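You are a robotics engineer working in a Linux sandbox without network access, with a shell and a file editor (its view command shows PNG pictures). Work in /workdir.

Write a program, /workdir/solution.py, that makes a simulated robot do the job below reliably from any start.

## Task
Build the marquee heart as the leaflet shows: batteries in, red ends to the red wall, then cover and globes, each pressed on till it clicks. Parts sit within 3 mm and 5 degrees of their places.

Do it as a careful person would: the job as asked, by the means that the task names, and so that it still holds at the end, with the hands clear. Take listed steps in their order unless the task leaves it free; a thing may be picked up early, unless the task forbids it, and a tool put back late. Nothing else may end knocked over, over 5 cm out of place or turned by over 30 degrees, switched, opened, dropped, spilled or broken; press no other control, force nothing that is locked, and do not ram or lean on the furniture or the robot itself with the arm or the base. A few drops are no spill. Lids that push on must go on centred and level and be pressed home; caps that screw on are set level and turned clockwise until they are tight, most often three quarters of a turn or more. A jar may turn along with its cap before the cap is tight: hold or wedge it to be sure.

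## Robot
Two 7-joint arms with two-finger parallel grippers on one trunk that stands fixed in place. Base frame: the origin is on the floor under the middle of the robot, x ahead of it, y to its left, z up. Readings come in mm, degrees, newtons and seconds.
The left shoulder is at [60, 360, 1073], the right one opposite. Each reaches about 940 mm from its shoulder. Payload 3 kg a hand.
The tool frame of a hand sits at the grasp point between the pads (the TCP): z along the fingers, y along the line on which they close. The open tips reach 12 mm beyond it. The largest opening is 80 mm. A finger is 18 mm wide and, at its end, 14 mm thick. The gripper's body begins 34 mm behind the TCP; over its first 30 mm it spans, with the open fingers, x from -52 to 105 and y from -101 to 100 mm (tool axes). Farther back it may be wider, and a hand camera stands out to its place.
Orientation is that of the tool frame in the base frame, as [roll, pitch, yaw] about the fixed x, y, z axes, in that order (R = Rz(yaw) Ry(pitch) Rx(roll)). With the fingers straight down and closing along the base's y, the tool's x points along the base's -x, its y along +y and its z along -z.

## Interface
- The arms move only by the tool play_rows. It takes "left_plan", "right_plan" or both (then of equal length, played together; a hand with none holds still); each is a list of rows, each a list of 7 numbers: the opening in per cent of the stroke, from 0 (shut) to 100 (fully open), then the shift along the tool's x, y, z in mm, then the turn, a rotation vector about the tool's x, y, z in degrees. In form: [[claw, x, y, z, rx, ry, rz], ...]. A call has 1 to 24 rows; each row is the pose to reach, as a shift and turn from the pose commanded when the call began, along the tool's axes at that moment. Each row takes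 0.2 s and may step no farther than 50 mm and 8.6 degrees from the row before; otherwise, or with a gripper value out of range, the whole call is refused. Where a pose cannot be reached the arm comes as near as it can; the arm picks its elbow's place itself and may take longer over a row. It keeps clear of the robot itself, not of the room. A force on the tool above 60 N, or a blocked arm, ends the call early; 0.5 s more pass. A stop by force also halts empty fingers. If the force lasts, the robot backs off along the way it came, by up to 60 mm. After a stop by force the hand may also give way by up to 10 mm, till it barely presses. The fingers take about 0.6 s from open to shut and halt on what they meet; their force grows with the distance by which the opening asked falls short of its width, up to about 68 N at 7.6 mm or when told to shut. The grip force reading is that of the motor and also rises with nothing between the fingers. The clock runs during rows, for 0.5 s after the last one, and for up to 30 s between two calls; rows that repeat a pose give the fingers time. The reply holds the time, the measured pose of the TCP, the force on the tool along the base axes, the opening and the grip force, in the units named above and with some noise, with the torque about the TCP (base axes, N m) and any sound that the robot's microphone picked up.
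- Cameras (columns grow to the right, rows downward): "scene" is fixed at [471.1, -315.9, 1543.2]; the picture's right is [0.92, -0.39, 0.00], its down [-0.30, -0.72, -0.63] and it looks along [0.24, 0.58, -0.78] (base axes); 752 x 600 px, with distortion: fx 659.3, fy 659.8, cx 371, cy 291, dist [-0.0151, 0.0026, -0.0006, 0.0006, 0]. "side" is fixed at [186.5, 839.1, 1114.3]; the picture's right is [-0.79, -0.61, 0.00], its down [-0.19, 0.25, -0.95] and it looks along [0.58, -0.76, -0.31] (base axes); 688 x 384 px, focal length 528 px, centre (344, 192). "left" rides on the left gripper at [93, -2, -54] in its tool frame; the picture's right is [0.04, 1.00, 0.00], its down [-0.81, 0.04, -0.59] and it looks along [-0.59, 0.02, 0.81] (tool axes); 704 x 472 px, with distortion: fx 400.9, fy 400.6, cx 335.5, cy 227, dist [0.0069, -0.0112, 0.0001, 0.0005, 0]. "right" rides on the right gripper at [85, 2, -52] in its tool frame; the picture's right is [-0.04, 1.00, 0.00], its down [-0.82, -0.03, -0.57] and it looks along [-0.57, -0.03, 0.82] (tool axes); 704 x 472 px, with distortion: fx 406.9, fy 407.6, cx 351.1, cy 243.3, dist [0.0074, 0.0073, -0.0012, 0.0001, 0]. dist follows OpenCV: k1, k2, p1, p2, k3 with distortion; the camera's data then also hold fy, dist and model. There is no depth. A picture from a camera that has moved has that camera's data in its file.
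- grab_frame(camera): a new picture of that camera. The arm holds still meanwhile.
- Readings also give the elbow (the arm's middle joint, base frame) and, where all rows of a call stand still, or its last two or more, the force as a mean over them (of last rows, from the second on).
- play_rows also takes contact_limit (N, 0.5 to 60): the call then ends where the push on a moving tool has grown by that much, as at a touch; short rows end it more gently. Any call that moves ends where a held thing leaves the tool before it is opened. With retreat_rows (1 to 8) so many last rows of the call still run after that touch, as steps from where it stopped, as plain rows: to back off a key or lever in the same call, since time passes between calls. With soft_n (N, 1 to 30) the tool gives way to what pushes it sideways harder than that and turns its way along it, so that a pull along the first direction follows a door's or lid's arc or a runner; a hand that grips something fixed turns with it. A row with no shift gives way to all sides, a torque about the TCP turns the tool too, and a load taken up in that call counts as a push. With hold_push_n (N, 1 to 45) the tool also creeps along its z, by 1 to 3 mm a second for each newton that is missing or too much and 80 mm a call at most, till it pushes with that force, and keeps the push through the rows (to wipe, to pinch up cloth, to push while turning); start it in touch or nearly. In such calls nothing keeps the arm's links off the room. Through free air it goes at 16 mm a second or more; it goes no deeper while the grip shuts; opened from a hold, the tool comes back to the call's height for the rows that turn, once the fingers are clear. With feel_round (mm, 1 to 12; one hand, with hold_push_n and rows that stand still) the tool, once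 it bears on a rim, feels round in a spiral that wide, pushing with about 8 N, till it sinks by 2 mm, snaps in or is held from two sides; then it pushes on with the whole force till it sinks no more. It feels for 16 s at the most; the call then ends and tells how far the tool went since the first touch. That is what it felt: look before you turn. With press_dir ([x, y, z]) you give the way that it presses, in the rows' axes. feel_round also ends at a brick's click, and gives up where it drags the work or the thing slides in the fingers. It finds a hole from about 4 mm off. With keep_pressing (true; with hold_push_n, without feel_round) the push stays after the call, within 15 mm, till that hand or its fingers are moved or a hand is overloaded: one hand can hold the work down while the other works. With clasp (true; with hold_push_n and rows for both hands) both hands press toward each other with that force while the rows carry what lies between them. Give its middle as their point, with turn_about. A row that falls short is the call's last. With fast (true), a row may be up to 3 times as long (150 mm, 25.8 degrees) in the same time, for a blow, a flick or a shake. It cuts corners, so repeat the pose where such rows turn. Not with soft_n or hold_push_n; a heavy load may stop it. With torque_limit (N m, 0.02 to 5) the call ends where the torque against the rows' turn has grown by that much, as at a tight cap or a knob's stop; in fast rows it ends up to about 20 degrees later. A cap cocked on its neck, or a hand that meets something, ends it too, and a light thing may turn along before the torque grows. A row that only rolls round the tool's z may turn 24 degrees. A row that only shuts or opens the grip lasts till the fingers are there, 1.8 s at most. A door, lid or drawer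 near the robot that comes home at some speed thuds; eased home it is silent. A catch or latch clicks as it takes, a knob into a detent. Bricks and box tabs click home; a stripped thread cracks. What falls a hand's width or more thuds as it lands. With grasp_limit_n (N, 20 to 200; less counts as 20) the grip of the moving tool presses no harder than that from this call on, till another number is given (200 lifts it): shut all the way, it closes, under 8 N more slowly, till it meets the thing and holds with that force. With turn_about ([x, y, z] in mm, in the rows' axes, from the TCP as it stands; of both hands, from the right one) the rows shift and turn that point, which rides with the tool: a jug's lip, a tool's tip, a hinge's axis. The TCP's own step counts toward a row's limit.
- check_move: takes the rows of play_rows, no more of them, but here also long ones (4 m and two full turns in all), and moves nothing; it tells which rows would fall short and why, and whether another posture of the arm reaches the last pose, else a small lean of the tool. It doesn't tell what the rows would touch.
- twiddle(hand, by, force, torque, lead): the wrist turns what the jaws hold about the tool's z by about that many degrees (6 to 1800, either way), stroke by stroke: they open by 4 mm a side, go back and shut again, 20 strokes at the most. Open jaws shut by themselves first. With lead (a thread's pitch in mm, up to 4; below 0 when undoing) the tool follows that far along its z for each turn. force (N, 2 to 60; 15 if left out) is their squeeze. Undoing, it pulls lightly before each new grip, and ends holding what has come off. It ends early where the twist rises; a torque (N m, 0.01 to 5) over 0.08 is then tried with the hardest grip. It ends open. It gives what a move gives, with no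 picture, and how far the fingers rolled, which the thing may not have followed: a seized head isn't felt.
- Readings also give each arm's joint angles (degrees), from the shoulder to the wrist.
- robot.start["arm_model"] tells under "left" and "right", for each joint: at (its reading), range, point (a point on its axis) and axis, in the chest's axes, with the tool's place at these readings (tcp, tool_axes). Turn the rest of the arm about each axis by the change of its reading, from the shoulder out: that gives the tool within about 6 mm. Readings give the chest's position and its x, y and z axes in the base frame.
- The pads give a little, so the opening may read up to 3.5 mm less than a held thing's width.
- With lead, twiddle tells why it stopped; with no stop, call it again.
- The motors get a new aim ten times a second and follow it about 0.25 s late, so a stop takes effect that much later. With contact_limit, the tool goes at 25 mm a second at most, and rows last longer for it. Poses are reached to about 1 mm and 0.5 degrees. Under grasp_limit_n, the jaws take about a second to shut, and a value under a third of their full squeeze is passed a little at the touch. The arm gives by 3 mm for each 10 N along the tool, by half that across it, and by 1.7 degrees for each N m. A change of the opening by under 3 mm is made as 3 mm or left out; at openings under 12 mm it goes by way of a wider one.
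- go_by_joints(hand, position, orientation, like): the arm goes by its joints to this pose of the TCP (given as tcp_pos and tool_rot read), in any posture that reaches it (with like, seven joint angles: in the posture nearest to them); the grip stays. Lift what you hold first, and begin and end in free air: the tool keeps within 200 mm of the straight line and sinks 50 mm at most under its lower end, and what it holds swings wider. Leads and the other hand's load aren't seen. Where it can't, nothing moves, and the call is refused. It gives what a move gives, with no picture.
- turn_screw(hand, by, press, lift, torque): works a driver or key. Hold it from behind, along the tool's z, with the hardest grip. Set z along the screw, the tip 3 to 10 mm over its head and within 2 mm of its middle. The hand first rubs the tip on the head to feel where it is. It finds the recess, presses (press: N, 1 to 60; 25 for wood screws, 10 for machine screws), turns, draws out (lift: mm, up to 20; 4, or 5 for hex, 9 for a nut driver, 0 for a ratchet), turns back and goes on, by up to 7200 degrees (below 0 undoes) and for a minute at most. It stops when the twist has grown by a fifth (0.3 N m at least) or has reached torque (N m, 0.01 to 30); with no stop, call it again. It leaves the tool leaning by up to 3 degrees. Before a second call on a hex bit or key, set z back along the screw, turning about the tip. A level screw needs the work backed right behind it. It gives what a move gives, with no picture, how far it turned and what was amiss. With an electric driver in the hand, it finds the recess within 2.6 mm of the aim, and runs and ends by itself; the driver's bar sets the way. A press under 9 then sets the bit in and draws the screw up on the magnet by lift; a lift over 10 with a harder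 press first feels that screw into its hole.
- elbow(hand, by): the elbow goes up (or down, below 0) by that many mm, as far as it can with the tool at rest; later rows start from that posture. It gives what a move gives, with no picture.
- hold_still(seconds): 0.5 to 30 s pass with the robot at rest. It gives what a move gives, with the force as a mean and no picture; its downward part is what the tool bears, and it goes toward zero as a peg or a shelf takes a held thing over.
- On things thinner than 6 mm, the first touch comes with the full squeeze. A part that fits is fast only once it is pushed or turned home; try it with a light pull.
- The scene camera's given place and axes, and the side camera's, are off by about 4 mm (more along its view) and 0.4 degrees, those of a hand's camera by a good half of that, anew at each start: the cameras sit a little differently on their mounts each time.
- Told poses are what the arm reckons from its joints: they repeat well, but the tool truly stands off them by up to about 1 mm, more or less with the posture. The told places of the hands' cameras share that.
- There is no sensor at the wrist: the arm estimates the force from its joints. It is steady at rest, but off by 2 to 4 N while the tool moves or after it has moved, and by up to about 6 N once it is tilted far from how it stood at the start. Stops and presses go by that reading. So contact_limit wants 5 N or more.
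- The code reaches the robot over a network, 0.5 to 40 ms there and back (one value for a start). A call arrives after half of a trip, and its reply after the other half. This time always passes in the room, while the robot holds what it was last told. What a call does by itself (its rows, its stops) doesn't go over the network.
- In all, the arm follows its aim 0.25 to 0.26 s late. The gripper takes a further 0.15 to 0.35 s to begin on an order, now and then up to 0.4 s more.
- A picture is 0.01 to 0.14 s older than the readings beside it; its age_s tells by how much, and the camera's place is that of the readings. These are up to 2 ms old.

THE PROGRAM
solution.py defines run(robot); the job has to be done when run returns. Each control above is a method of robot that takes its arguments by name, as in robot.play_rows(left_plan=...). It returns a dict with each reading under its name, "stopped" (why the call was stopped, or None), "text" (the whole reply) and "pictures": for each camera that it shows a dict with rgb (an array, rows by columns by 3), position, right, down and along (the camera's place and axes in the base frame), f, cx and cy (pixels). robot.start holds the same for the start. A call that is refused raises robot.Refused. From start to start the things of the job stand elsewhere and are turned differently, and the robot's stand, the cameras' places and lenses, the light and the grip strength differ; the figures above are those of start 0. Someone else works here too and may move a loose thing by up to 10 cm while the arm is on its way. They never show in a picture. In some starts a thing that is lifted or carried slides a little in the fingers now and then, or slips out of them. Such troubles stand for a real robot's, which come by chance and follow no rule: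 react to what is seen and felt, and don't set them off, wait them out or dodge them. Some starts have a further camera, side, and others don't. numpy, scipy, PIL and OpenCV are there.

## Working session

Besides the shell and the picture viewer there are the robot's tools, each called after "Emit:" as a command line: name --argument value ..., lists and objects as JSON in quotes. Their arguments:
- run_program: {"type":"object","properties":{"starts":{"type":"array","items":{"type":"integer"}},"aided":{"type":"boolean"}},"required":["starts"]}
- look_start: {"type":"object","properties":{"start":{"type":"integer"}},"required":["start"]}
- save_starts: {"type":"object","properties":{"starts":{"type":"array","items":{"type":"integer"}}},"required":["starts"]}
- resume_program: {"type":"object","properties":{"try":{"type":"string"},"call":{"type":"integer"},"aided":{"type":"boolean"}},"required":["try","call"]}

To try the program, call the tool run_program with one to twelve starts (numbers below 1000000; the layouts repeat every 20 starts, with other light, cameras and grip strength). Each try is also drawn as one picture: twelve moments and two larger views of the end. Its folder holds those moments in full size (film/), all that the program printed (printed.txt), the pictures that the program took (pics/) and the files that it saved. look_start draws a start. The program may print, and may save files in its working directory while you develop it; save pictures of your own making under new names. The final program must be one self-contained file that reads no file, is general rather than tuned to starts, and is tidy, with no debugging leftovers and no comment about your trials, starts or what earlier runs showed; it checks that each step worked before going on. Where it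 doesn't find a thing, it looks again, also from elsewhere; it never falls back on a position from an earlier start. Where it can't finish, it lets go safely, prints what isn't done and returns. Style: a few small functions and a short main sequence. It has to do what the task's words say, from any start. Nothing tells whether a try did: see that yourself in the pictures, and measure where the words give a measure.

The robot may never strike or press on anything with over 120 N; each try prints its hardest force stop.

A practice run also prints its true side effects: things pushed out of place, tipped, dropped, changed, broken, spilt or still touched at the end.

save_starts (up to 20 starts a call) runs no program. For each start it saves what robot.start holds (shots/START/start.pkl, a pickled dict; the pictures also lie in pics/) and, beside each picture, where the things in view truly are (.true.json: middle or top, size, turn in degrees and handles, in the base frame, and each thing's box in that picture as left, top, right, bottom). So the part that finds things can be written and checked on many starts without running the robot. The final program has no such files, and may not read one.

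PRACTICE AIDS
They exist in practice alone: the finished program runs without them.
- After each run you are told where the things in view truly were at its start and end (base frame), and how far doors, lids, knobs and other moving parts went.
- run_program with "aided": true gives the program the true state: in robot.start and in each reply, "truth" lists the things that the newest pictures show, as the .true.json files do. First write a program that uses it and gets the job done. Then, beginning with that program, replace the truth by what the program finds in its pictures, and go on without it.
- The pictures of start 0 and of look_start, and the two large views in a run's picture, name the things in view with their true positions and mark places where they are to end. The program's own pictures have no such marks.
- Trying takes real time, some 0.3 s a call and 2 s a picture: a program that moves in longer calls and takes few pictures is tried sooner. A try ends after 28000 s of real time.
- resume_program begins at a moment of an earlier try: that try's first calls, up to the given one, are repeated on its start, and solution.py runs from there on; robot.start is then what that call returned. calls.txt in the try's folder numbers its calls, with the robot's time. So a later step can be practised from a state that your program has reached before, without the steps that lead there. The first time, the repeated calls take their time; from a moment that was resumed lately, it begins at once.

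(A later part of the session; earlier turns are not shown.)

```bash
cd /workdir && ls && ls runs | tail -15 && wc -l src/*.py && cat src/60_job.py
```

```text
build.py
dev
ed.py
mont.py
pics
runs
shots
solution.py
src
start0
tmp
truth.py
031_start204
032_start204
033_start204
034_start237
034_start238
034_start239
034_start240
034_start241
034_start242
034_start243
034_start244
034_start245
034_start246
034_start247
034_start248
  139 src/10_shapes.py
  181 src/20_view.py
  139 src/30_find.py
  157 src/40_arm.py
  109 src/50_plan.py
  332 src/60_job.py
 1057 total
# ---------------------------------------------------------------- the job

TRAVEL = 105  # the height above the table at which a hand crosses it
EASY_REACH = 868  # from a shoulder, along the table
NUDGES = np.vstack([(0, 0, 0), -ring(1.2, 6), -ring(2.4, 8)])
HELD_PUSH, HARDEST_PUSH = 20, 52  # newtons; the jaws hold the first, the second takes the fingertips
STATIONS = [(690, 210, 1150), (520, 380, 1130), (740, 60, 1060), (720, 480, 1080), (560, 120, 1060)]
# Heights above the seat: where a part comes to its mouth, above which it has not found it, and
# where a battery rests before it is pressed.
ENTRY = {"battery": 10.5, "cover": RIM_TOP + 3.5 - FLOOR, "white": PEG_TOP - DISC_TOP, "gold": PEG_TOP - DISC_TOP}
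JAMMED = {"battery": 8.5, "cover": 7.5, "white": 7.5, "gold": 7.5}
ON_CLIPS = 6.5
RESTING = {"battery": BATTERY_ON_REST, "cover": COVER_HALF[2], "white": GLOBE_IN_HOLDER, "gold": GLOBE_IN_HOLDER}

# The steps in the leaflet's order. A cramped seat has no room for the fingers beside its part.
Seat = namedtuple("Seat", "name kind place cramped", defaults=[False])
SEATS = [Seat("battery 1", "battery", tuple(BAYS[0])), Seat("battery 2", "battery", tuple(BAYS[1]), True),
         Seat("cover", "cover", tuple(COVER_SEAT)),
         *[Seat(f"{colour} globe {i + 1}", colour, tuple(socket + (0, 0, DISC_TOP + NECK)))
           for first, colour in enumerate(GLOBES) for i, socket in enumerate(SOCKETS[first::2])]]


class Bench:
    def __init__(self, robot):
        self.link = Link(robot)
        self.arms = [Arm(self.link, "left"), Arm(self.link, "right")]
        self.heart, self.red_side, self.loose, self.done = None, None, [], []

    def seated(self, seat):
        frame = self.heart.frame @ frame_at(self.heart.scale * np.array(seat.place), self.red_side)
        return Thing(seat.kind, frame, self.heart.scale)

    def park(self, arm):
        parked = hand_at((560, 560 * arm.sign, 1130), 30 * arm.sign, 20)
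        if norm((parked - arm.tool)[:3, 3]) > 20:
            arm.travel(parked, 880)
        if arm.wound_up:
            arm.unwind()

    def go(self, arm, goal):
        for other in self.arms:
            if other is not arm or arm.wound_up:
                self.park(other)
        arm.travel(goal, self.heart.place[2] + TRAVEL if self.heart else 0)

    def look_at(self, arm, place, height, aside=0):
        heading = arm.outward(place)
        tool = hand_at(place + (0, 0, height), heading, 28) @ frame_at((0, aside, 0))
        while arm.stretch(tool) > 690:
            tool = moved(tool, carry(frame_at(yaw=heading), (-10, 0, 0)))
        self.go(arm, tool)
        return arm.look()

    def nearer(self, place):
        return min(self.arms, key=lambda arm: norm(place - arm.shoulder))

    def measure_heart(self, heart):
        """Gets the kit's size, the table's height and the red wall's side from two closer views."""
        views = [self.look_at(self.nearer(heart.place), heart.place, 180, aside) for aside in (80, -80)]
        heart = best_fit(views[:1], heart, (20, 20, 30, 0, 0, 5, 0), 12)
        for reach in (8, 2):
            heart = fit(views, heart, (20, 20, 30, 0, 0, 5, 0.1), reach)
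        self.red_side = red_wall_side(views, heart)
        note("measured", heart, "red", self.red_side, "** RED" * bool(self.red_side), views=views)  #D
        return heart if heart.match > 0.6 else None

    def lacking(self, kind):
        needed = sum(seat.kind == kind and seat not in self.done for seat in SEATS)
        parts = self.loose + [arm.held for arm in self.arms if arm.held]
        return needed - sum(part.kind == kind for part in parts)

    def spot(self, view, kinds):
        """Brings the list of loose parts up to date with what this view shows."""
        finders = {FINDERS[kind] for kind in kinds}
        found = [thing for finder in finders for thing in finder(view, self.heart)
                 if not any(seat.kind == thing.kind and norm(thing.place - self.seated(seat).place) < 20 for seat in self.done)]
        self.loose = distinct(self.loose + found)

    def survey(self):
        """Looks from one station after another till the heart and all loose parts are found."""
        heart, views, self.loose = None, [], []
        for (x, y, z), arm in product(STATIONS, self.arms):
            station = hand_at((x, y * arm.sign, z), 0, 33)
            self.go(arm, station)
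            views.append(arm.look())
            if not heart and self.heart:
                heart = find_heart(views[-1], self.heart.place[2], self.heart.scale, 0)
            elif not heart:
                heart = find_heart(views[-1], 740, 1.0, 25)
                heart = heart and self.measure_heart(heart)
            self.heart = heart or self.heart
            while heart and views:
                last = views[-1]  #D
                self.spot(views.pop(), [kind for kind in FINDERS if self.lacking(kind) > 0])
                note("survey", *self.loose, views=[last])  #D
            if heart and all(self.lacking(kind) <= 0 for kind in FINDERS):
                return
        if not heart:
            raise Miss("the heart is not to be seen")

    def relief(self, without=None):
        return Relief(self.heart, self.loose + [self.seated(seat) for seat in self.done if seat.kind != "battery"], without)

    def choose(self, seat):
        """The part for this seat that also leaves the other seats of its kind a part in reach."""
        seats = [seat] + [other for other in SEATS if other.kind == seat.kind and other not in [seat, *self.done]]
        parts = [part for part in self.loose if part.kind == seat.kind][:len(seats)]
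        if not parts:
            raise Miss("no such part is to be seen")
        relief = self.relief()
        places = [options(self.arms, self.seated(seat), relief) for seat in seats]
        plans = {part: [joined(picks, place) for place in places]
                 for part in parts for picks in [options(self.arms, part, self.relief(part))]}
        order = min(permutations(parts), key=lambda order: sum(plans[part][i].cost for i, part in enumerate(order)))
        plan = plans[order[0]][0]
        note("==", seat.name, plan.arm.side, plan.cost, [(plan.arm.twist(t), plan.arm.stretch(t)) for t in plan[2:]], np.degrees(np.arcsin(plan.pick[2, 0])))  #D
        if plan.cost > 3 * UNFIT:
            raise Miss("neither hand can bring the part to its seat")
        return order[0], plan

    def close_look(self, part, plan):
        """Looks at the part twice on the way down to it and tells where it truly is."""
        arm, held = plan.arm, inv(plan.pick) @ part.frame
        arm.opening = FULL_OPEN
        self.go(arm, raised(plan.pick, 75))
        views = [arm.look()]
        found = [thing for thing in distinct(FINDERS[part.kind](views[0], self.heart))
                 if thing.kind == part.kind and norm(thing.place - part.place) < 15]
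        note("near", *found, views=views)  #D
        if not found:
            raise Miss("the part is no longer there")
        part = part.put(lined_up(part, found[0].frame))
        arm.move(raised(part.frame @ inv(held), 28), 20)
        views.append(arm.look())
        solids, turn = SOLIDS[part.kind][:1], 5 * (part.kind not in GLOBES)
        part = best_fit(views, part, (5, 5, 5, 0, 0, turn, 0), 1.5, solids=solids)
        ray, rise = part.place - views[1].place, self.heart.at((0, 0, RESTING[part.kind]))[2] - part.place[2]
        if abs(rise) < 3.5:
            resting = part.put(moved(part.frame, ray * rise / ray[2]))
            part = best_fit(views[1:], resting, (5, 5, 0.2, 0, 0, turn, 0.003), 1.5, solids=solids)
        note("pick", part, rise, part.scale / self.heart.scale, views=views)  #D
        if part.match < 0.5 or norm(turn_between(part.frame @ inv(held), plan.pick)) > 12:
            raise Miss("the part has moved")
        return part.put(part.frame, self.heart.scale), part.frame @ inv(held)

    def pick(self, part, plan):
        arm = plan.arm
        self.loose.remove(part)
        part, tool = self.close_look(part, plan)
        width = width_of(part, tool)
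        arm.grip(width + 8)
        arm.move(tool, 5, contact_limit=12)
        arm.settle(tool)
        held = inv(arm.tool) @ part.frame
        held[1, 3] = 0
        arm.grip(0)
        note("width", arm.reading("grip_width"), width)  #D
        if not -5 < arm.reading("grip_width") - width < 2:
            arm.grip(width + 8)
            raise Miss("the jaws did not close on the part")
        arm.held, arm.source = part.put(held), part
        arm.move(raised(arm.tool, 20), 7)
        return arm

    def track_heart(self, view, hidden):
        heart = best_fit([view], self.heart, (8, 8, 1, 0, 0, 4, 0), 5,
                         hidden + [cloud for seat in self.done for cloud in self.seated(seat).clouds()])
        note("heart", heart, heart.place - self.heart.place, views=[view])  #D
        if heart.match < 0.6:
            raise Miss("the heart has moved")
        self.heart = heart

    def put_down(self, arm, spot):
        """Lowers the held part at that spot till it touches, and lets go."""
        tool = placing(arm, spot, self.relief())[1]
        self.go(arm, raised(tool, 30))
        arm.settle(raised(tool, 15))
        arm.glide(raised(tool, -15), 2, contact_limit=6)
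        arm.let_go(8)

    def aim(self, arm, seat, nudge):
        """Brings the held part over its seat, looking at both; gives the tool's frame at the seat."""
        cost, tool = placing(arm, self.seated(seat), self.relief())
        if cost > 3 * UNFIT:
            self.put_down(arm, arm.source)
            raise Miss("the seat is out of reach with this hold")
        self.go(arm, raised(tool, 45))
        arm.held.match = 0
        for height in (ENTRY[seat.kind] + 7, ENTRY[seat.kind] + 3):
            view = arm.look()
            held = find_in_hand(view.within(arm.tool), arm.held)
            note("held", held.place, held.place - arm.held.place, held.put(arm.tool @ held.frame), "tilt", norm(turn_between(held.frame, arm.held.frame)), arm.reading("grip_width"), "** slid" * bool(norm(turn_between(held.frame, arm.held.frame)) > 1 or norm(held.place - arm.held.place) > 2.5), views=[view])  #D
            if held.match > max(arm.held.match - 0.1, 0.45):
                arm.held = held
            if not arm.held.match:
                self.put_down(arm, arm.source)
                raise Miss("the part does not sit right in the hand")
            held = arm.held
            self.track_heart(view, held.put(arm.tool @ held.frame).clouds())
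            tool = lined_up(held.put(tool @ held.frame), self.seated(seat).frame) @ inv(held.frame) @ frame_at(nudge)
            arm.settle(raised(tool, height))
        return tool

    def enter(self, arm, seat, clicks):
        """Lowers the held part into its seat, each time a little aside if it lands on an edge."""
        for nudge in NUDGES:
            tool = self.aim(arm, seat, nudge)
            rest, height = arm.push, tool[2, 3]
            note("goal", tool[:3, 3], "rest", rest, "** nudge" * bool(nudge.any()), nudge)  #D
            arm.glide(raised(tool, ON_CLIPS * seat.cramped), 2, contact_limit=10)
            if not seat.cramped:
                arm.press(rest + 8, height - 2.5, clicks)
            if arm.tool[2, 3] < height + JAMMED[seat.kind] or self.link.clicks >= clicks:
                return rest, height
        raise Miss("the part does not find its seat")

    def set_on(self, arm, seat):
        """Sets the held part in its seat, pushes as hard as the jaws allow and lets go."""
        clicks = self.link.clicks + 1
        rest, height = self.enter(arm, seat, clicks)
        if seat.cramped:
            arm.settle(raised(arm.tool, 3.5))  # so that the opening jaw passes over the neighbour
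        else:
            arm.press(rest + HELD_PUSH, height - 2.5, clicks)
            arm.ease_to(rest + 5)
        arm.let_go(3.6 if seat.cramped else 7)

    def press_home(self, seat):
        """Sees that the part stands at its seat, and pushes it down with the shut fingertips."""
        arm, tool = pressing(self.arms, self.seated(seat), self.relief())
        arm.opening = 0
        self.go(arm, raised(tool, 40))
        view = arm.look()
        self.track_heart(view, self.seated(seat).clouds())
        part = self.seated(seat)
        seen = best_fit([view], part, (2, 2, 5, 0, 0, 0, 0), 4)
        note("after", seen, seen.place - part.place, arm.side, "lean", np.degrees(np.arcsin(tool[2, 0])), arm.twist(tool), arm.stretch(tool), views=[view])  #D
        if seen.match < 0.4 or norm((seen.place - part.place)[:2]) > 7:
            raise Miss("the part does not stand at its seat")
        touching = fingertips_on(part, tool)
        arm.settle(raised(touching, 12))
        rest, clicks = arm.push, self.link.clicks + 1
        arm.glide(touching, 2, contact_limit=10)
        arm.press(rest + HARDEST_PUSH, touching[2, 3] - 2.5, clicks)
        arm.ease_to(rest)
        arm.glide(raised(arm.tool, 35), 8)

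    def secure(self, seats):
        """Presses the newest part, and then any that may have popped off, till all have clicked."""
        for seat in seats[-1:] * 2 + [seat for seat in reversed(seats) if seat.kind != "battery"]:
            if self.link.clicks < len(seats):
                self.press_home(seat)
        if self.link.clicks < len(seats):
            raise Miss("the part does not click home")
        self.done, self.link.clicks = seats, len(seats)

    def install(self, seat):
        arm = next((arm for arm in self.arms if arm.held), None) or self.pick(*self.choose(seat))
        self.set_on(arm, seat)
        self.secure([*self.done, seat])
        note("after snap")  #D

    def draw_near(self, seat):
        """Slides the heart a little by its cover if a socket lies at the end of the arms' reach."""
        cover = self.seated(seat)
        way = max(((self.nearer(socket).shoulder - socket) * (1, 1, 0) for socket in self.heart.at(SOCKETS)), key=norm)
        if norm(way) > EASY_REACH:
            holds = options(self.arms, cover, Relief(self.heart, self.loose))
            (arm, *_), (_, tool) = min(holds.items(), key=lambda hold: hold[1][0])
            arm.opening = min(width_of(cover, tool) + 12, FULL_OPEN)
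            self.go(arm, raised(tool, 30))
            arm.move(tool, 5, contact_limit=12)
            arm.grip(0)
            arm.glide(moved(tool, way / norm(way) * min(norm(way) - EASY_REACH + 10, 36)), 4, contact_limit=20)
            self.heart = self.heart.put(moved(self.heart.frame, (arm.tool - tool)[:3, 3] * (1, 1, 0)))
            note("** slid heart", (arm.tool - tool)[:3, 3], arm.reading("wrist_force"))  #D
            arm.let_go(7)
            self.track_heart(arm.look(), [])
        self.secure(self.done)

    def recover(self):
        """After a miss: feels whether a part is still in the hand, and looks for everything anew."""
        for arm in self.arms:
            if arm.held:
                arm.grip(0)
                if arm.reading("grip_width") < 8:
                    arm.let_go(FULL_OPEN)
                    note("** dropped", views=[arm.look()])  #D
        self.survey()

    def insist(self, step, seat):
        for attempt in range(5):
            try:
                if attempt:
                    self.recover()
                return step(seat)
            except Miss as miss:
                note("MISS", miss)  #D
                print(f"{seat.name}: {miss}")
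        raise Miss(f"no way on at the {seat.name}")

    def wake(self):
        """Raises both hands and measures their cameras on the way to the parking places."""
        for arm in self.arms:
            arm.move(hand_at((560, 330 * arm.sign, 1120), 180, 0))
        for arm in self.arms:
            arm.calibrate([hand_at((x, y * arm.sign, 1130), heading * arm.sign, lean)
                           for x, y, heading, lean in ((620, 330, 130, 0), (660, 400, 80, 15), (560, 560, 30, 20))])

    def leave(self):
        for arm in self.arms:
            if arm.held:
                with suppress(Miss):
                    self.put_down(arm, arm.source)
        for arm in self.arms:
            with suppress(Miss):
                self.park(arm)


def run(robot):
    bench = Bench(robot)
    try:
        bench.wake()
        bench.survey()
        for seat in SEATS:
            bench.insist(bench.install, seat)
            if seat.kind == "cover":
                bench.insist(bench.draw_near, seat)
    except Miss as miss:
        note("SAY", miss)  #D
        print(f"Not done ({miss}):", ", ".join(seat.name for seat in SEATS if seat not in bench.done))
    bench.leave()
```

```bash
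cd /workdir && cat src/10_shapes.py src/20_view.py src/30_find.py
```

```text
"""Builds the marquee heart: two batteries, their cover, four white and four gold globes.

Lengths are in mm and angles in degrees; a frame is a 4 x 4 matrix. The hand cameras find each
thing by its colour and then fit its outline to the edges in the picture.
"""
from collections import namedtuple
from contextlib import suppress
from copy import copy
from dataclasses import dataclass
from itertools import permutations, product

import cv2
import numpy as np
from numpy.linalg import inv, norm
from scipy.ndimage import gaussian_filter1d
from scipy.spatial.transform import Rotation


class Miss(Exception):
    """A step did not work out; it may be tried again."""


# ---------------------------------------------------------------- frames and shapes

def frame_at(place=(0, 0, 0), yaw=0, pitch=0, roll=0):
    frame = np.eye(4)
    frame[:3, :3] = Rotation.from_euler("xyz", [roll, pitch, yaw], degrees=True).as_matrix()
    frame[:3, 3] = place
    return frame


def hand_at(place, heading, lean):
    """A tool frame with its fingers down and its camera toward the heading, raised by the lean."""
    return frame_at(place, heading, -lean, 180)


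def moved(frame, shift, turn=(0, 0, 0)):
    """The frame shifted, and turned about its own origin, in the base's axes."""
    result = frame.copy()
    result[:3, :3] = Rotation.from_rotvec(turn, degrees=True).as_matrix() @ frame[:3, :3]
    result[:3, 3] += shift
    return result


def raised(frame, height):
    return moved(frame, (0, 0, height))


def carry(frame, points):
    return np.asarray(points, float) @ frame[:3, :3].T + frame[:3, 3]


def bearing(vector):
    return np.degrees(np.arctan2(vector[1], vector[0]))


def wrapped(angle, middle=0):
    return (angle - middle + 180) % 360 + middle - 180


def turn_between(start, end):
    return Rotation.from_matrix(start[:3, :3].T @ end[:3, :3]).as_rotvec(degrees=True)


def ring(radius, count=40):
    angles = np.linspace(0, 2 * np.pi, count, endpoint=False)
    return radius * np.c_[np.cos(angles), np.sin(angles), 0 * angles]


def lathe(*profile):
    return np.vstack([ring(radius) + (0, 0, z) for radius, z in profile])


def block(xs, ys, zs):
    return np.array(list(product(xs, ys, zs)), float)


# The kit at its nominal size; the cameras measure its true scale. The heart's frame lies on the
# table under its middle, with y toward the notch. A battery's x points to its red end. A globe's
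# origin is the middle of its ball, with the neck along -z.
FLOOR, DISC_TOP, PEG_TOP, RIM_TOP = 11.3, 14.7, 24.1, 25.5
BALL, NECK, GLOBE_IN_HOLDER, BATTERY_ON_REST = 14.2, 24.0, 29.6, 14.3
COVER_HALF = np.array([31.2, 27.25, 11.08])
BAYS = np.array([(0, 17.0, 22.1), (0, -10.4, 22.1)])
BAY_WALL = block([25.8], range(-15, 16, 3), [24])
COVER_SEAT = np.array([0, 3.3, FLOOR + COVER_HALF[2]])
SOCKETS = np.array([(0, -80, 0), (54.9, -27.95, 0), (102.45, 31.9, 0), (62.6, 85.85, 0),
                    (0, 58.5, 0), (-62.6, 85.85, 0), (-102.45, 31.9, 0), (-54.9, -27.95, 0)])
LOBE = [(62 + 68 * np.cos(a), 46 + 68 * np.sin(a), 0) for a in np.radians(range(-44, 156, 8))]
HEART_OUTLINE = np.vstack([[(0, -115, 0)], LOBE, np.array(LOBE)[::-1] * (-1, 1, 1)])

# A solid is a convex cloud of points. Its edge tells how light, redness and yellowness change
# across its outline: one row for a change of known sign, several for any change.
Solid = namedtuple("Solid", "points edge")
TO_LIGHT, TO_PINK, FROM_YELLOW = [(1, 0, 0)], [(0, 1, 0)], [(0, 0.3, -1)]
ANY_EDGE, HUE_EDGE = np.eye(3), np.diag([0.25, 1, 0.7])
GLOBE = [lathe(*[(BALL * np.cos(a), BALL * np.sin(a)) for a in np.radians(range(-90, 91, 9))]),
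         lathe((8, -11.5), (8, -NECK))]
GLOBES = ("white", "gold")
SOLIDS = {
    "battery": [Solid(lathe((6.77, -23.65), (6.77, 22.3))[:, ::-1], HUE_EDGE)],
    "cover": [Solid(block((-1, 1), (-1, 1), [1]) * COVER_HALF, ANY_EDGE),
              Solid(block((-1, 1), (-1, 1), (-1, 1)) * COVER_HALF, 0.8 * ANY_EDGE)],
    "white": [Solid(points, ANY_EDGE) for points in GLOBE],
    "gold": [Solid(points, ANY_EDGE) for points in GLOBE],
    "heart": [Solid(lathe((3.8, DISC_TOP), (3.8, PEG_TOP - 0.7), (3.1, PEG_TOP)) + socket, FROM_YELLOW)
              for socket in SOCKETS]
    + [Solid(lathe((10.33, FLOOR), (10.33, DISC_TOP)) + socket, TO_PINK) for socket in SOCKETS],
}


def fingers(opening):
    """The two fingers as convex clouds in the tool frame."""
    finger = np.vstack([block((-5, 5), (0, 14), [12]), block((-9.3, 9.3), (0, 14.5), [9.5]),
                        block((-10.5, 10.5), (0, 19), [-6]), block((-12, 12), (12, 32), [-30])]) + (0, opening / 2, 0)
    return [finger, finger * (1, -1, 1)]


@dataclass(eq=False)
class Thing:
    kind: str
    frame: np.ndarray
    scale: float
    match: float = 0.0

    @property
    def place(self):
        return self.frame[:3, 3]

    def at(self, points):
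        return carry(self.frame, self.scale * np.asarray(points, float))

    def clouds(self):
        return [self.at(solid.points) for solid in SOLIDS[self.kind]]

    def put(self, frame, scale=None):
        return Thing(self.kind, frame, scale or self.scale, self.match)


# ---------------------------------------------------------------- pictures

def sample(image, pixels, outside=0):
    flat = np.asarray(pixels, np.float32).reshape(-1, 2)
    rows = np.resize(flat, (len(flat) // 1000 + 1, 1000, 2))
    values = cv2.remap(image, rows, None, cv2.INTER_LINEAR, borderValue=outside)
    return values.reshape(-1, *image.shape[2:])[:len(flat)].reshape(pixels.shape[:-1] + image.shape[2:])


def colour_cast(rgb):
    """The commonest tint in a picture of the grey room."""
    pixels = rgb[::4, ::4].reshape(-1, 3) + 1.0
    pixels = pixels[(pixels.max(1) < 250) & (pixels.min(1) > 40)]
    tints = np.log(pixels / pixels[:, 1:2])
    cast = np.median(tints, 0)
    for _ in range(3):
        cast = np.median(tints[np.argsort(norm(tints - cast, axis=1))[:len(tints) // 2]], 0)
    return np.exp(cast)


class View:
    """A picture from a hand camera, freed of its colour cast, with the camera's geometry."""

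    def __init__(self, picture, shift, cast, hidden):
        axes = np.array([picture["right"], picture["down"], picture["along"]]).T
        self.axes = Rotation.from_matrix(axes).as_matrix()
        self.place = np.array(picture["position"]) + shift
        self.focal = np.array([picture["f"], picture.get("fy", picture["f"])])
        self.centre = np.array([picture["cx"], picture["cy"]])
        self.lens = picture.get("dist", np.zeros(5))
        self.size = np.array(picture["rgb"].shape[1::-1])
        rgb = np.minimum(picture["rgb"] / cast, 255 / cast.max()).astype(np.float32)
        r, g, b = cv2.split(cv2.GaussianBlur(rgb, (0, 0), 0.7) + 8)
        self.colour = cv2.merge([(r + g + b) / 3, r - g, g - b])
        self.light, self.red, self.yellow = g, np.log(r / g), np.log(g / b)
        self.free = np.ones(g.shape, np.float32)
        for cloud in hidden:
            cv2.fillConvexPoly(self.free, cv2.convexHull(self.project(cloud).astype(np.int32)), 0)
        self.free = cv2.erode(self.free, np.ones((7, 7)), borderValue=0)

    def project(self, points):
        local = (points - self.place) @ self.axes
        x, y = np.moveaxis(np.clip(local[..., :2] / np.maximum(local[..., 2:], 1), -4, 4), -1, 0)
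        k1, k2, p1, p2, k3 = self.lens
        r2 = np.minimum(x * x + y * y, 2.5)
        gain = 1 + r2 * (k1 + r2 * (k2 + r2 * k3)) + 2 * (p1 * y + p2 * x)
        return np.stack([x * gain + p2 * r2, y * gain + p1 * r2], -1) * self.focal + self.centre

    def within(self, frame):
        """The same view for points given in that frame."""
        view = copy(self)
        view.axes, view.place = frame[:3, :3].T @ self.axes, carry(inv(frame), self.place)
        return view

    def shows(self, points):
        return sample(self.free, self.project(points)) > 0.5

    def mask(self, name):
        red, yellow = self.red, self.yellow
        return {"pink": (red > 0.17) & (red - 0.7 * yellow > 0.17),
                "teal": red < -0.22,
                "gold": (yellow > 0.45) & (yellow > 1.8 * red),
                "white": (abs(red) < 0.13) & (abs(yellow) < 0.16)}[name].astype(np.float32)

    def share(self, name, points):
        """How many of the points show this colour, of those that can be seen."""
        seen = self.shows(points)
        return (sample(self.mask(name), self.project(points)) * seen).sum(-1) / np.maximum(seen.sum(-1), 1)

    def grid(self, height, cell):
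        """Points on a level plane under the camera."""
        span = np.arange(-1, 1, cell / (1.3 * (self.place[2] - height))) * 1.3 * (self.place[2] - height)
        middle = self.place + self.axes[:, 2] * (height - self.place[2]) / min(self.axes[2, 2], -0.6)
        xs = middle[0] + span
        return np.stack(np.meshgrid(xs[(xs > 330) & (xs < 1030)], middle[1] + span, height), -1)[:, :, 0]


# ---------------------------------------------------------------- fitting outlines to edges

def outline(view, cloud):
    """Points along the outline of a convex cloud, with their pixels and outward normals."""
    pixels = view.project(cloud)
    first = cv2.convexHull(pixels.astype(np.float32), returnPoints=False)[:, 0]
    second = np.roll(first, -1)
    sides = pixels[second] - pixels[first]
    lengths = norm(sides, axis=1) + 1e-9
    ends = np.cumsum(lengths)
    along = np.linspace(0, ends[-1], int(np.clip(ends[-1] / 3, 24, 400)), endpoint=False)
    side = np.searchsorted(ends, along)
    back = ((ends[side] - along) / lengths[side])[:, None]
    points = cloud[first[side]] * back + cloud[second[side]] * (1 - back)
    return points, view.project(points), sides[side, ::-1] * (1, -1) / lengths[side, None]


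def covered(pixels, edge_pixels, normals):
    return (pixels @ normals.T - (edge_pixels * normals).sum(1)).max(1) < 2


def nearest_edges(view, pixels, normals, edge, reach):
    """How far along each normal the best edge lies, and how strong it is."""
    steps = np.arange(-np.ceil(reach) - 2, np.ceil(reach) + 2.1, 0.5)
    lines = np.clip(pixels[:, None] + steps[:, None] * normals[:, None], 0, view.size - 1)
    slope = 2 * gaussian_filter1d(sample(view.colour, lines) @ np.transpose(edge), 1.6, axis=1, order=1)
    slope = slope[..., 0] if len(edge) == 1 else norm(slope, axis=2)
    before, here, after, steps = slope[:, 3:-5], slope[:, 4:-4], slope[:, 5:-3], steps[4:-4]
    peaks = np.where((here >= before) & (here >= after), np.maximum(here, 0), 0)
    best = np.arange(len(pixels)), (np.sqrt(peaks) / (1 + (steps / reach) ** 2)).argmax(1)
    bend = np.minimum(before[best] + after[best] - 2 * here[best], -1e-6)
    return steps[best[1]] + np.clip((before[best] - after[best]) / bend, -1, 1) / 4, peaks[best]


def edge_samples(view, thing, solids, hidden, reach):
    """For each visible outline point: the point, its normal, the edge's pixel and its strength."""
    outlines = [outline(view, thing.at(solid.points)) for solid in solids]
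    screens = [outline(view, cloud) for cloud in hidden]
    rows = [np.zeros((0, 8))]
    for i, (points, pixels, normals) in enumerate(outlines):
        seen = view.shows(points)
        others = [outlines[j] for j, solid in enumerate(solids)
                  if j < i or (j > i and solid.edge is solids[i].edge)]
        for other in others + screens if seen.any() else []:
            seen &= ~covered(pixels, *other[1:])
        if seen.any():
            points, pixels, normals = points[seen], pixels[seen], normals[seen]
            offsets, strengths = nearest_edges(view, pixels, normals, solids[i].edge, reach)
            rows.append(np.c_[points, normals, pixels + offsets[:, None] * normals, strengths])
    return np.vstack(rows)


def fit(views, guess, slack, reach, hidden=(), solids=None, first=0):
    """Moves the guess till its outline lies on edges; match is the share of it that does.

    slack: how far the guess may be off along and about the base's x, y and z, and in scale.
    """
    def changed(change):
        return Thing(guess.kind, moved(guess.frame, change[:3], change[3:6]), guess.scale * (1 + change[6]))

    def misses(change):
        return np.concatenate([((view.project(changed(change).at(points)) - rows[:, 5:7]) * rows[:, 3:5]).sum(1)
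                               for view, points, rows in zip(views, local, found)])

    change, stiffness = np.zeros(7) + first, np.diag(1 / np.maximum(slack, 1e-5) ** 2)
    pixels_per_mm = views[0].focal[0] / norm(guess.place - views[0].place)
    for window in np.geomspace(max(reach * pixels_per_mm, 3), 2.5, 5):
        thing = changed(change)
        found = [edge_samples(view, thing, solids or SOLIDS[guess.kind], hidden, window) for view in views]
        local = [carry(inv(thing.frame), rows[:, :3]) / thing.scale for rows in found]
        strengths = np.concatenate([rows[:, 7] for rows in found])
        if len(strengths) < 12:
            return Thing(guess.kind, guess.frame, guess.scale)
        start, errors = change, misses(change)
        slopes = np.array([misses(change + step) - errors for step in 1e-4 * np.eye(7)]).T / 1e-4
        for width in np.geomspace(window, window / 5, 6):
            left = errors + slopes @ (change - start)
            weighted = slopes.T * (np.clip(strengths / 4, 0, 1) ** 2 / (1 + (left / width) ** 2) ** 2)
            change = change - np.linalg.solve(weighted @ slopes + stiffness, weighted @ left + stiffness @ change)
    thing = changed(change)
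    thing.match = np.mean((abs(misses(change)) < 1.2) & (strengths > 1.5))
    return thing


def best_fit(views, guess, slack, reach, hidden=(), solids=None):
    """The best of several fits that begin a little apart, and tilted if the thing may be."""
    firsts = [0] + [np.r_[shift, 0, 0, 0, 0] for shift in ring(0.7 * reach, 4)]
    firsts += [np.r_[0, 0, 0, guess.frame[:3, :3] @ tilt, 0] for tilt in ring(2 * slack[4], 6) if slack[4] > 1]
    return max((fit(views, guess, slack, reach, hidden, solids, first) for first in firsts),
               key=lambda thing: thing.match - 0.01 * norm(turn_between(guess.frame, thing.frame)[:2]))


def camera_shift(view, tool, opening):
    """How far the camera sits off its told place (tool axes), from where it sees the dark pads."""
    pad = block((-9.2, 9.2), (0, 9.5), (-5, 9.55)) + (0, opening / 2, 0)
    inner = block((-11, 11), (-opening / 2 - 2, opening / 2 + 2), (-7, 13))
    back = block((-12, -6), (-opening, opening), (-9, -4))
    pads = Thing("pads", tool, 1)
    for reach in (7, 3):
        pads = best_fit([view], pads, (3, 3, 3, 0, 0, 0, 0), reach, [carry(tool, inner), carry(tool, back)],
                        [Solid(pad, TO_LIGHT), Solid(pad * (1, -1, 1), TO_LIGHT)])
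    return tool[:3, :3].T @ (tool[:3, 3] - pads.place), pads.match


# ---------------------------------------------------------------- finding things

ON_TABLE = (10, 10, 0.7, 0, 0, 10, 0)


def peaks(score, least, spacing, count=12):
    top = (score >= cv2.dilate(score, np.ones((spacing, spacing)))) & (score > least)
    chosen = []
    for index in sorted(map(tuple, np.argwhere(top)), key=lambda index: -score[index]):
        if len(chosen) < count and all(norm(np.subtract(index, other)) > spacing / 2 for other in chosen):
            chosen.append(index)
    return chosen


def search(view, mask, shape, height, cell, yaws, least):
    """Frames at which a level shape is filled by the mask and its surroundings are not."""
    grid = view.grid(height, cell)
    top = sample((2 * mask - 1) * view.free, view.project(grid))
    half = int(norm(shape, axis=1).max() / cell) + 6
    scores = []
    for yaw in yaws:
        inner = np.zeros((2 * half + 1, 2 * half + 1), np.float32)
        cv2.fillPoly(inner, [np.rint(carry(frame_at(yaw=yaw), shape)[:, :2] / cell + half).astype(np.int32)], 1)
        outer = cv2.dilate(inner, cv2.getStructuringElement(cv2.MORPH_ELLIPSE, (11, 11))) - inner
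        kernel = 0.6 * inner / inner.sum() - 0.4 * outer / outer.sum()
        scores.append(cv2.filter2D(top, -1, kernel, borderType=cv2.BORDER_CONSTANT))
    best = np.argmax(scores, 0)
    return [frame_at(grid[index], yaws[best[index]]) for index in peaks(np.max(scores, 0), least, half)]


def rectangle(half_x, half_y):
    return np.array([(1, 1, 0), (-1, 1, 0), (-1, -1, 0), (1, -1, 0)]) * (half_x, half_y, 0)


def find_heart(view, table, scale, height_slack):
    mask, shape = view.mask("pink"), (scale + 0.02) * HEART_OUTLINE
    frames = [frame for yaw in range(0, 360, 30)
              for frame in search(view, mask, shape, table + RIM_TOP, 5, range(yaw, yaw + 30, 6), 0.45)[:2]]
    hearts = [fit([view], Thing("heart", raised(frame, -RIM_TOP), scale), (15, 15, height_slack, 0, 0, 8, 0), 14)
              for frame in frames]
    hearts = [best_fit([view], heart, (15, 15, height_slack, 0, 0, 8, 0), 8) for heart in hearts if heart.match > 0.3]
    hearts = [heart for heart in hearts if heart.match > 0.5 and view.shows(heart.at(SOCKETS)).sum() > 4]
    return max(hearts, key=lambda heart: heart.match, default=None)


def red_wall_side(views, heart):
    """The heading from the bay to its red wall, in the heart's frame."""
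    walls = {yaw: heart.at(carry(frame_at(yaw=yaw), BAY_WALL)) for yaw in (0, 180)}
    return max(walls, key=lambda yaw: sum(sample(view.red, view.project(walls[yaw])).mean() for view in views))


def red_end_shows(view, battery):
    red, teal = (sample(view.red, view.project(battery.at(ring(2.5) + (x, 0, 6)))).mean() for x in (17, -17))
    return red > 0.25 and teal < -0.1 and view.shows(battery.at([(-20, 0, 0), (20, 0, 0)])).all()


def find_batteries(view, heart):
    height = heart.at((0, 0, BATTERY_ON_REST))[2] + 4
    frames = [raised(frame, -4) @ frame_at(yaw=yaw) @ frame_at((along, 0, 0)) for yaw in (0, 180) for along in (6, 14)
              for frame in search(view, view.mask("teal"), rectangle(16, 6.5), height, 1.5, range(0, 180, 10), 0.3)]
    found = [best_fit([view], Thing("battery", frame, heart.scale), ON_TABLE, 4) for frame in frames]
    return [battery for battery in found if red_end_shows(view, battery)]


def find_covers(view, heart):
    """The cover is as grey as the table, so it is known by four edges round a plain top."""
    grid = view.grid(heart.at(2 * COVER_HALF)[2], 1.5)
    pixels = view.project(grid)
    top = cv2.GaussianBlur(sample(np.log(view.light) + 2 * view.yellow, pixels), (0, 0), 1)
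    slope = cv2.Sobel(top, -1, 1, 0) + 1j * cv2.Sobel(top, -1, 0, 1)
    edges = slope ** 2 / (abs(slope) ** 2 + 0.12 ** 2) * sample(view.free, pixels)
    plain = sample(view.mask("white") * view.free, pixels) * (1 - abs(edges))
    yaws, scores = range(0, 180, 6), []
    for yaw in yaws:
        spin = np.exp(-1j * np.radians(yaw))
        local = (np.arange(-32, 33) + 1j * np.arange(-32, 33)[:, None]) * 1.5 * spin / heart.scale
        x, y = abs(local.real) - COVER_HALF[0], abs(local.imag) - COVER_HALF[1]
        sides, inside = np.exp(-x * x / 5) * (y < -2) - np.exp(-y * y / 5) * (x < -2), np.maximum(x, y) < -4
        scores.append(np.maximum(cv2.filter2D((edges * spin ** 2).real, -1, sides / abs(sides).sum()), 0)
                      * cv2.filter2D(plain, -1, inside / inside.sum()))
    best = np.argmax(scores, 0)
    frames = [frame_at(grid[index] - (0, 0, heart.scale * COVER_HALF[2]), yaws[best[index]] + turn)
              for index in peaks(np.max(scores, 0), 0.35, 25, 4) for turn in (0, 90)]
    return [best_fit([view], Thing("cover", frame, heart.scale), ON_TABLE, 3) for frame in frames]


def ball_rim(view, centres, radius, count=20):
    """Points round balls, as the camera sees them."""
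    rays = centres - view.place
    across = np.cross(rays, view.axes[:, 1])
    upward = np.cross(rays, across)
    axes = np.stack([across, upward], -2)
    return centres[..., None, :] + ring(radius, count)[:, :2] @ (axes / norm(axes, axis=-1, keepdims=True))


def globe_colour(view, centre):
    inside = np.vstack([ball_rim(view, centre, radius) for radius in (4, 8, 11)])
    return next((name for name in ("gold", "white") if view.share(name, inside) > 0.7), None)


def find_globes(view, heart):
    grid = view.grid(heart.at((0, 0, GLOBE_IN_HOLDER))[2], 2)
    likely = sample(np.maximum(view.mask("gold"), view.mask("white")) * view.free, view.project(grid)) > 0.5
    inner, outer = (view.project(ball_rim(view, grid[likely], heart.scale * BALL + step)) for step in (-2.5, 2))
    step = norm(sample(view.colour, inner) - sample(view.colour, outer), axis=-1)
    score = np.zeros(likely.shape, np.float32)
    score[likely] = (np.sqrt(np.clip(step / 50, 0, 1)) * sample(view.free, outer)).mean(1)
    found = []
    for index in peaks(score, 0.5, 11, 30):
        colour = globe_colour(view, grid[index])
        if colour:
            found.append(fit([view], Thing(colour, frame_at(grid[index]), heart.scale),
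                             (10, 10, 8, 0, 0, 0, 0), 3, solids=SOLIDS[colour][:1]))
    return found


def find_in_hand(view, held):
    """The held part as it sits now, in the tool frame; it may have slid or tilted in the jaws."""
    solids = SOLIDS[held.kind][-1:] if held.kind == "cover" else None
    slid = best_fit([view], held, (0.5, 0.3, 0.8, 0, 0, 0, 0.03), 5, solids=solids)
    tilted = best_fit([view], slid.put(slid.frame, held.scale), (0.5, 0.3, 0.8, 3, 3, 3, 0.03), 2, solids=solids)
    plain_to_see = norm(turn_between(slid.frame, tilted.frame)) > (5 if held.kind == "battery" else 2)
    seen = tilted if plain_to_see and tilted.match > slid.match + 0.08 else slid
    return seen.put(seen.frame, held.scale)


FINDERS = {"battery": find_batteries, "cover": find_covers, "white": find_globes, "gold": find_globes}
LEAST_MATCH = {"battery": 0.55, "cover": 0.62, "white": 0.78, "gold": 0.6}


def distinct(things):
    """The best match of each group of things that lie at one place."""
    kept = []
    for thing in sorted(things, key=lambda thing: -thing.match):
        if thing.match > LEAST_MATCH[thing.kind] and all(norm((thing.place - other.place)[:2]) > 12 for other in kept):
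            kept.append(thing)
    return kept
```

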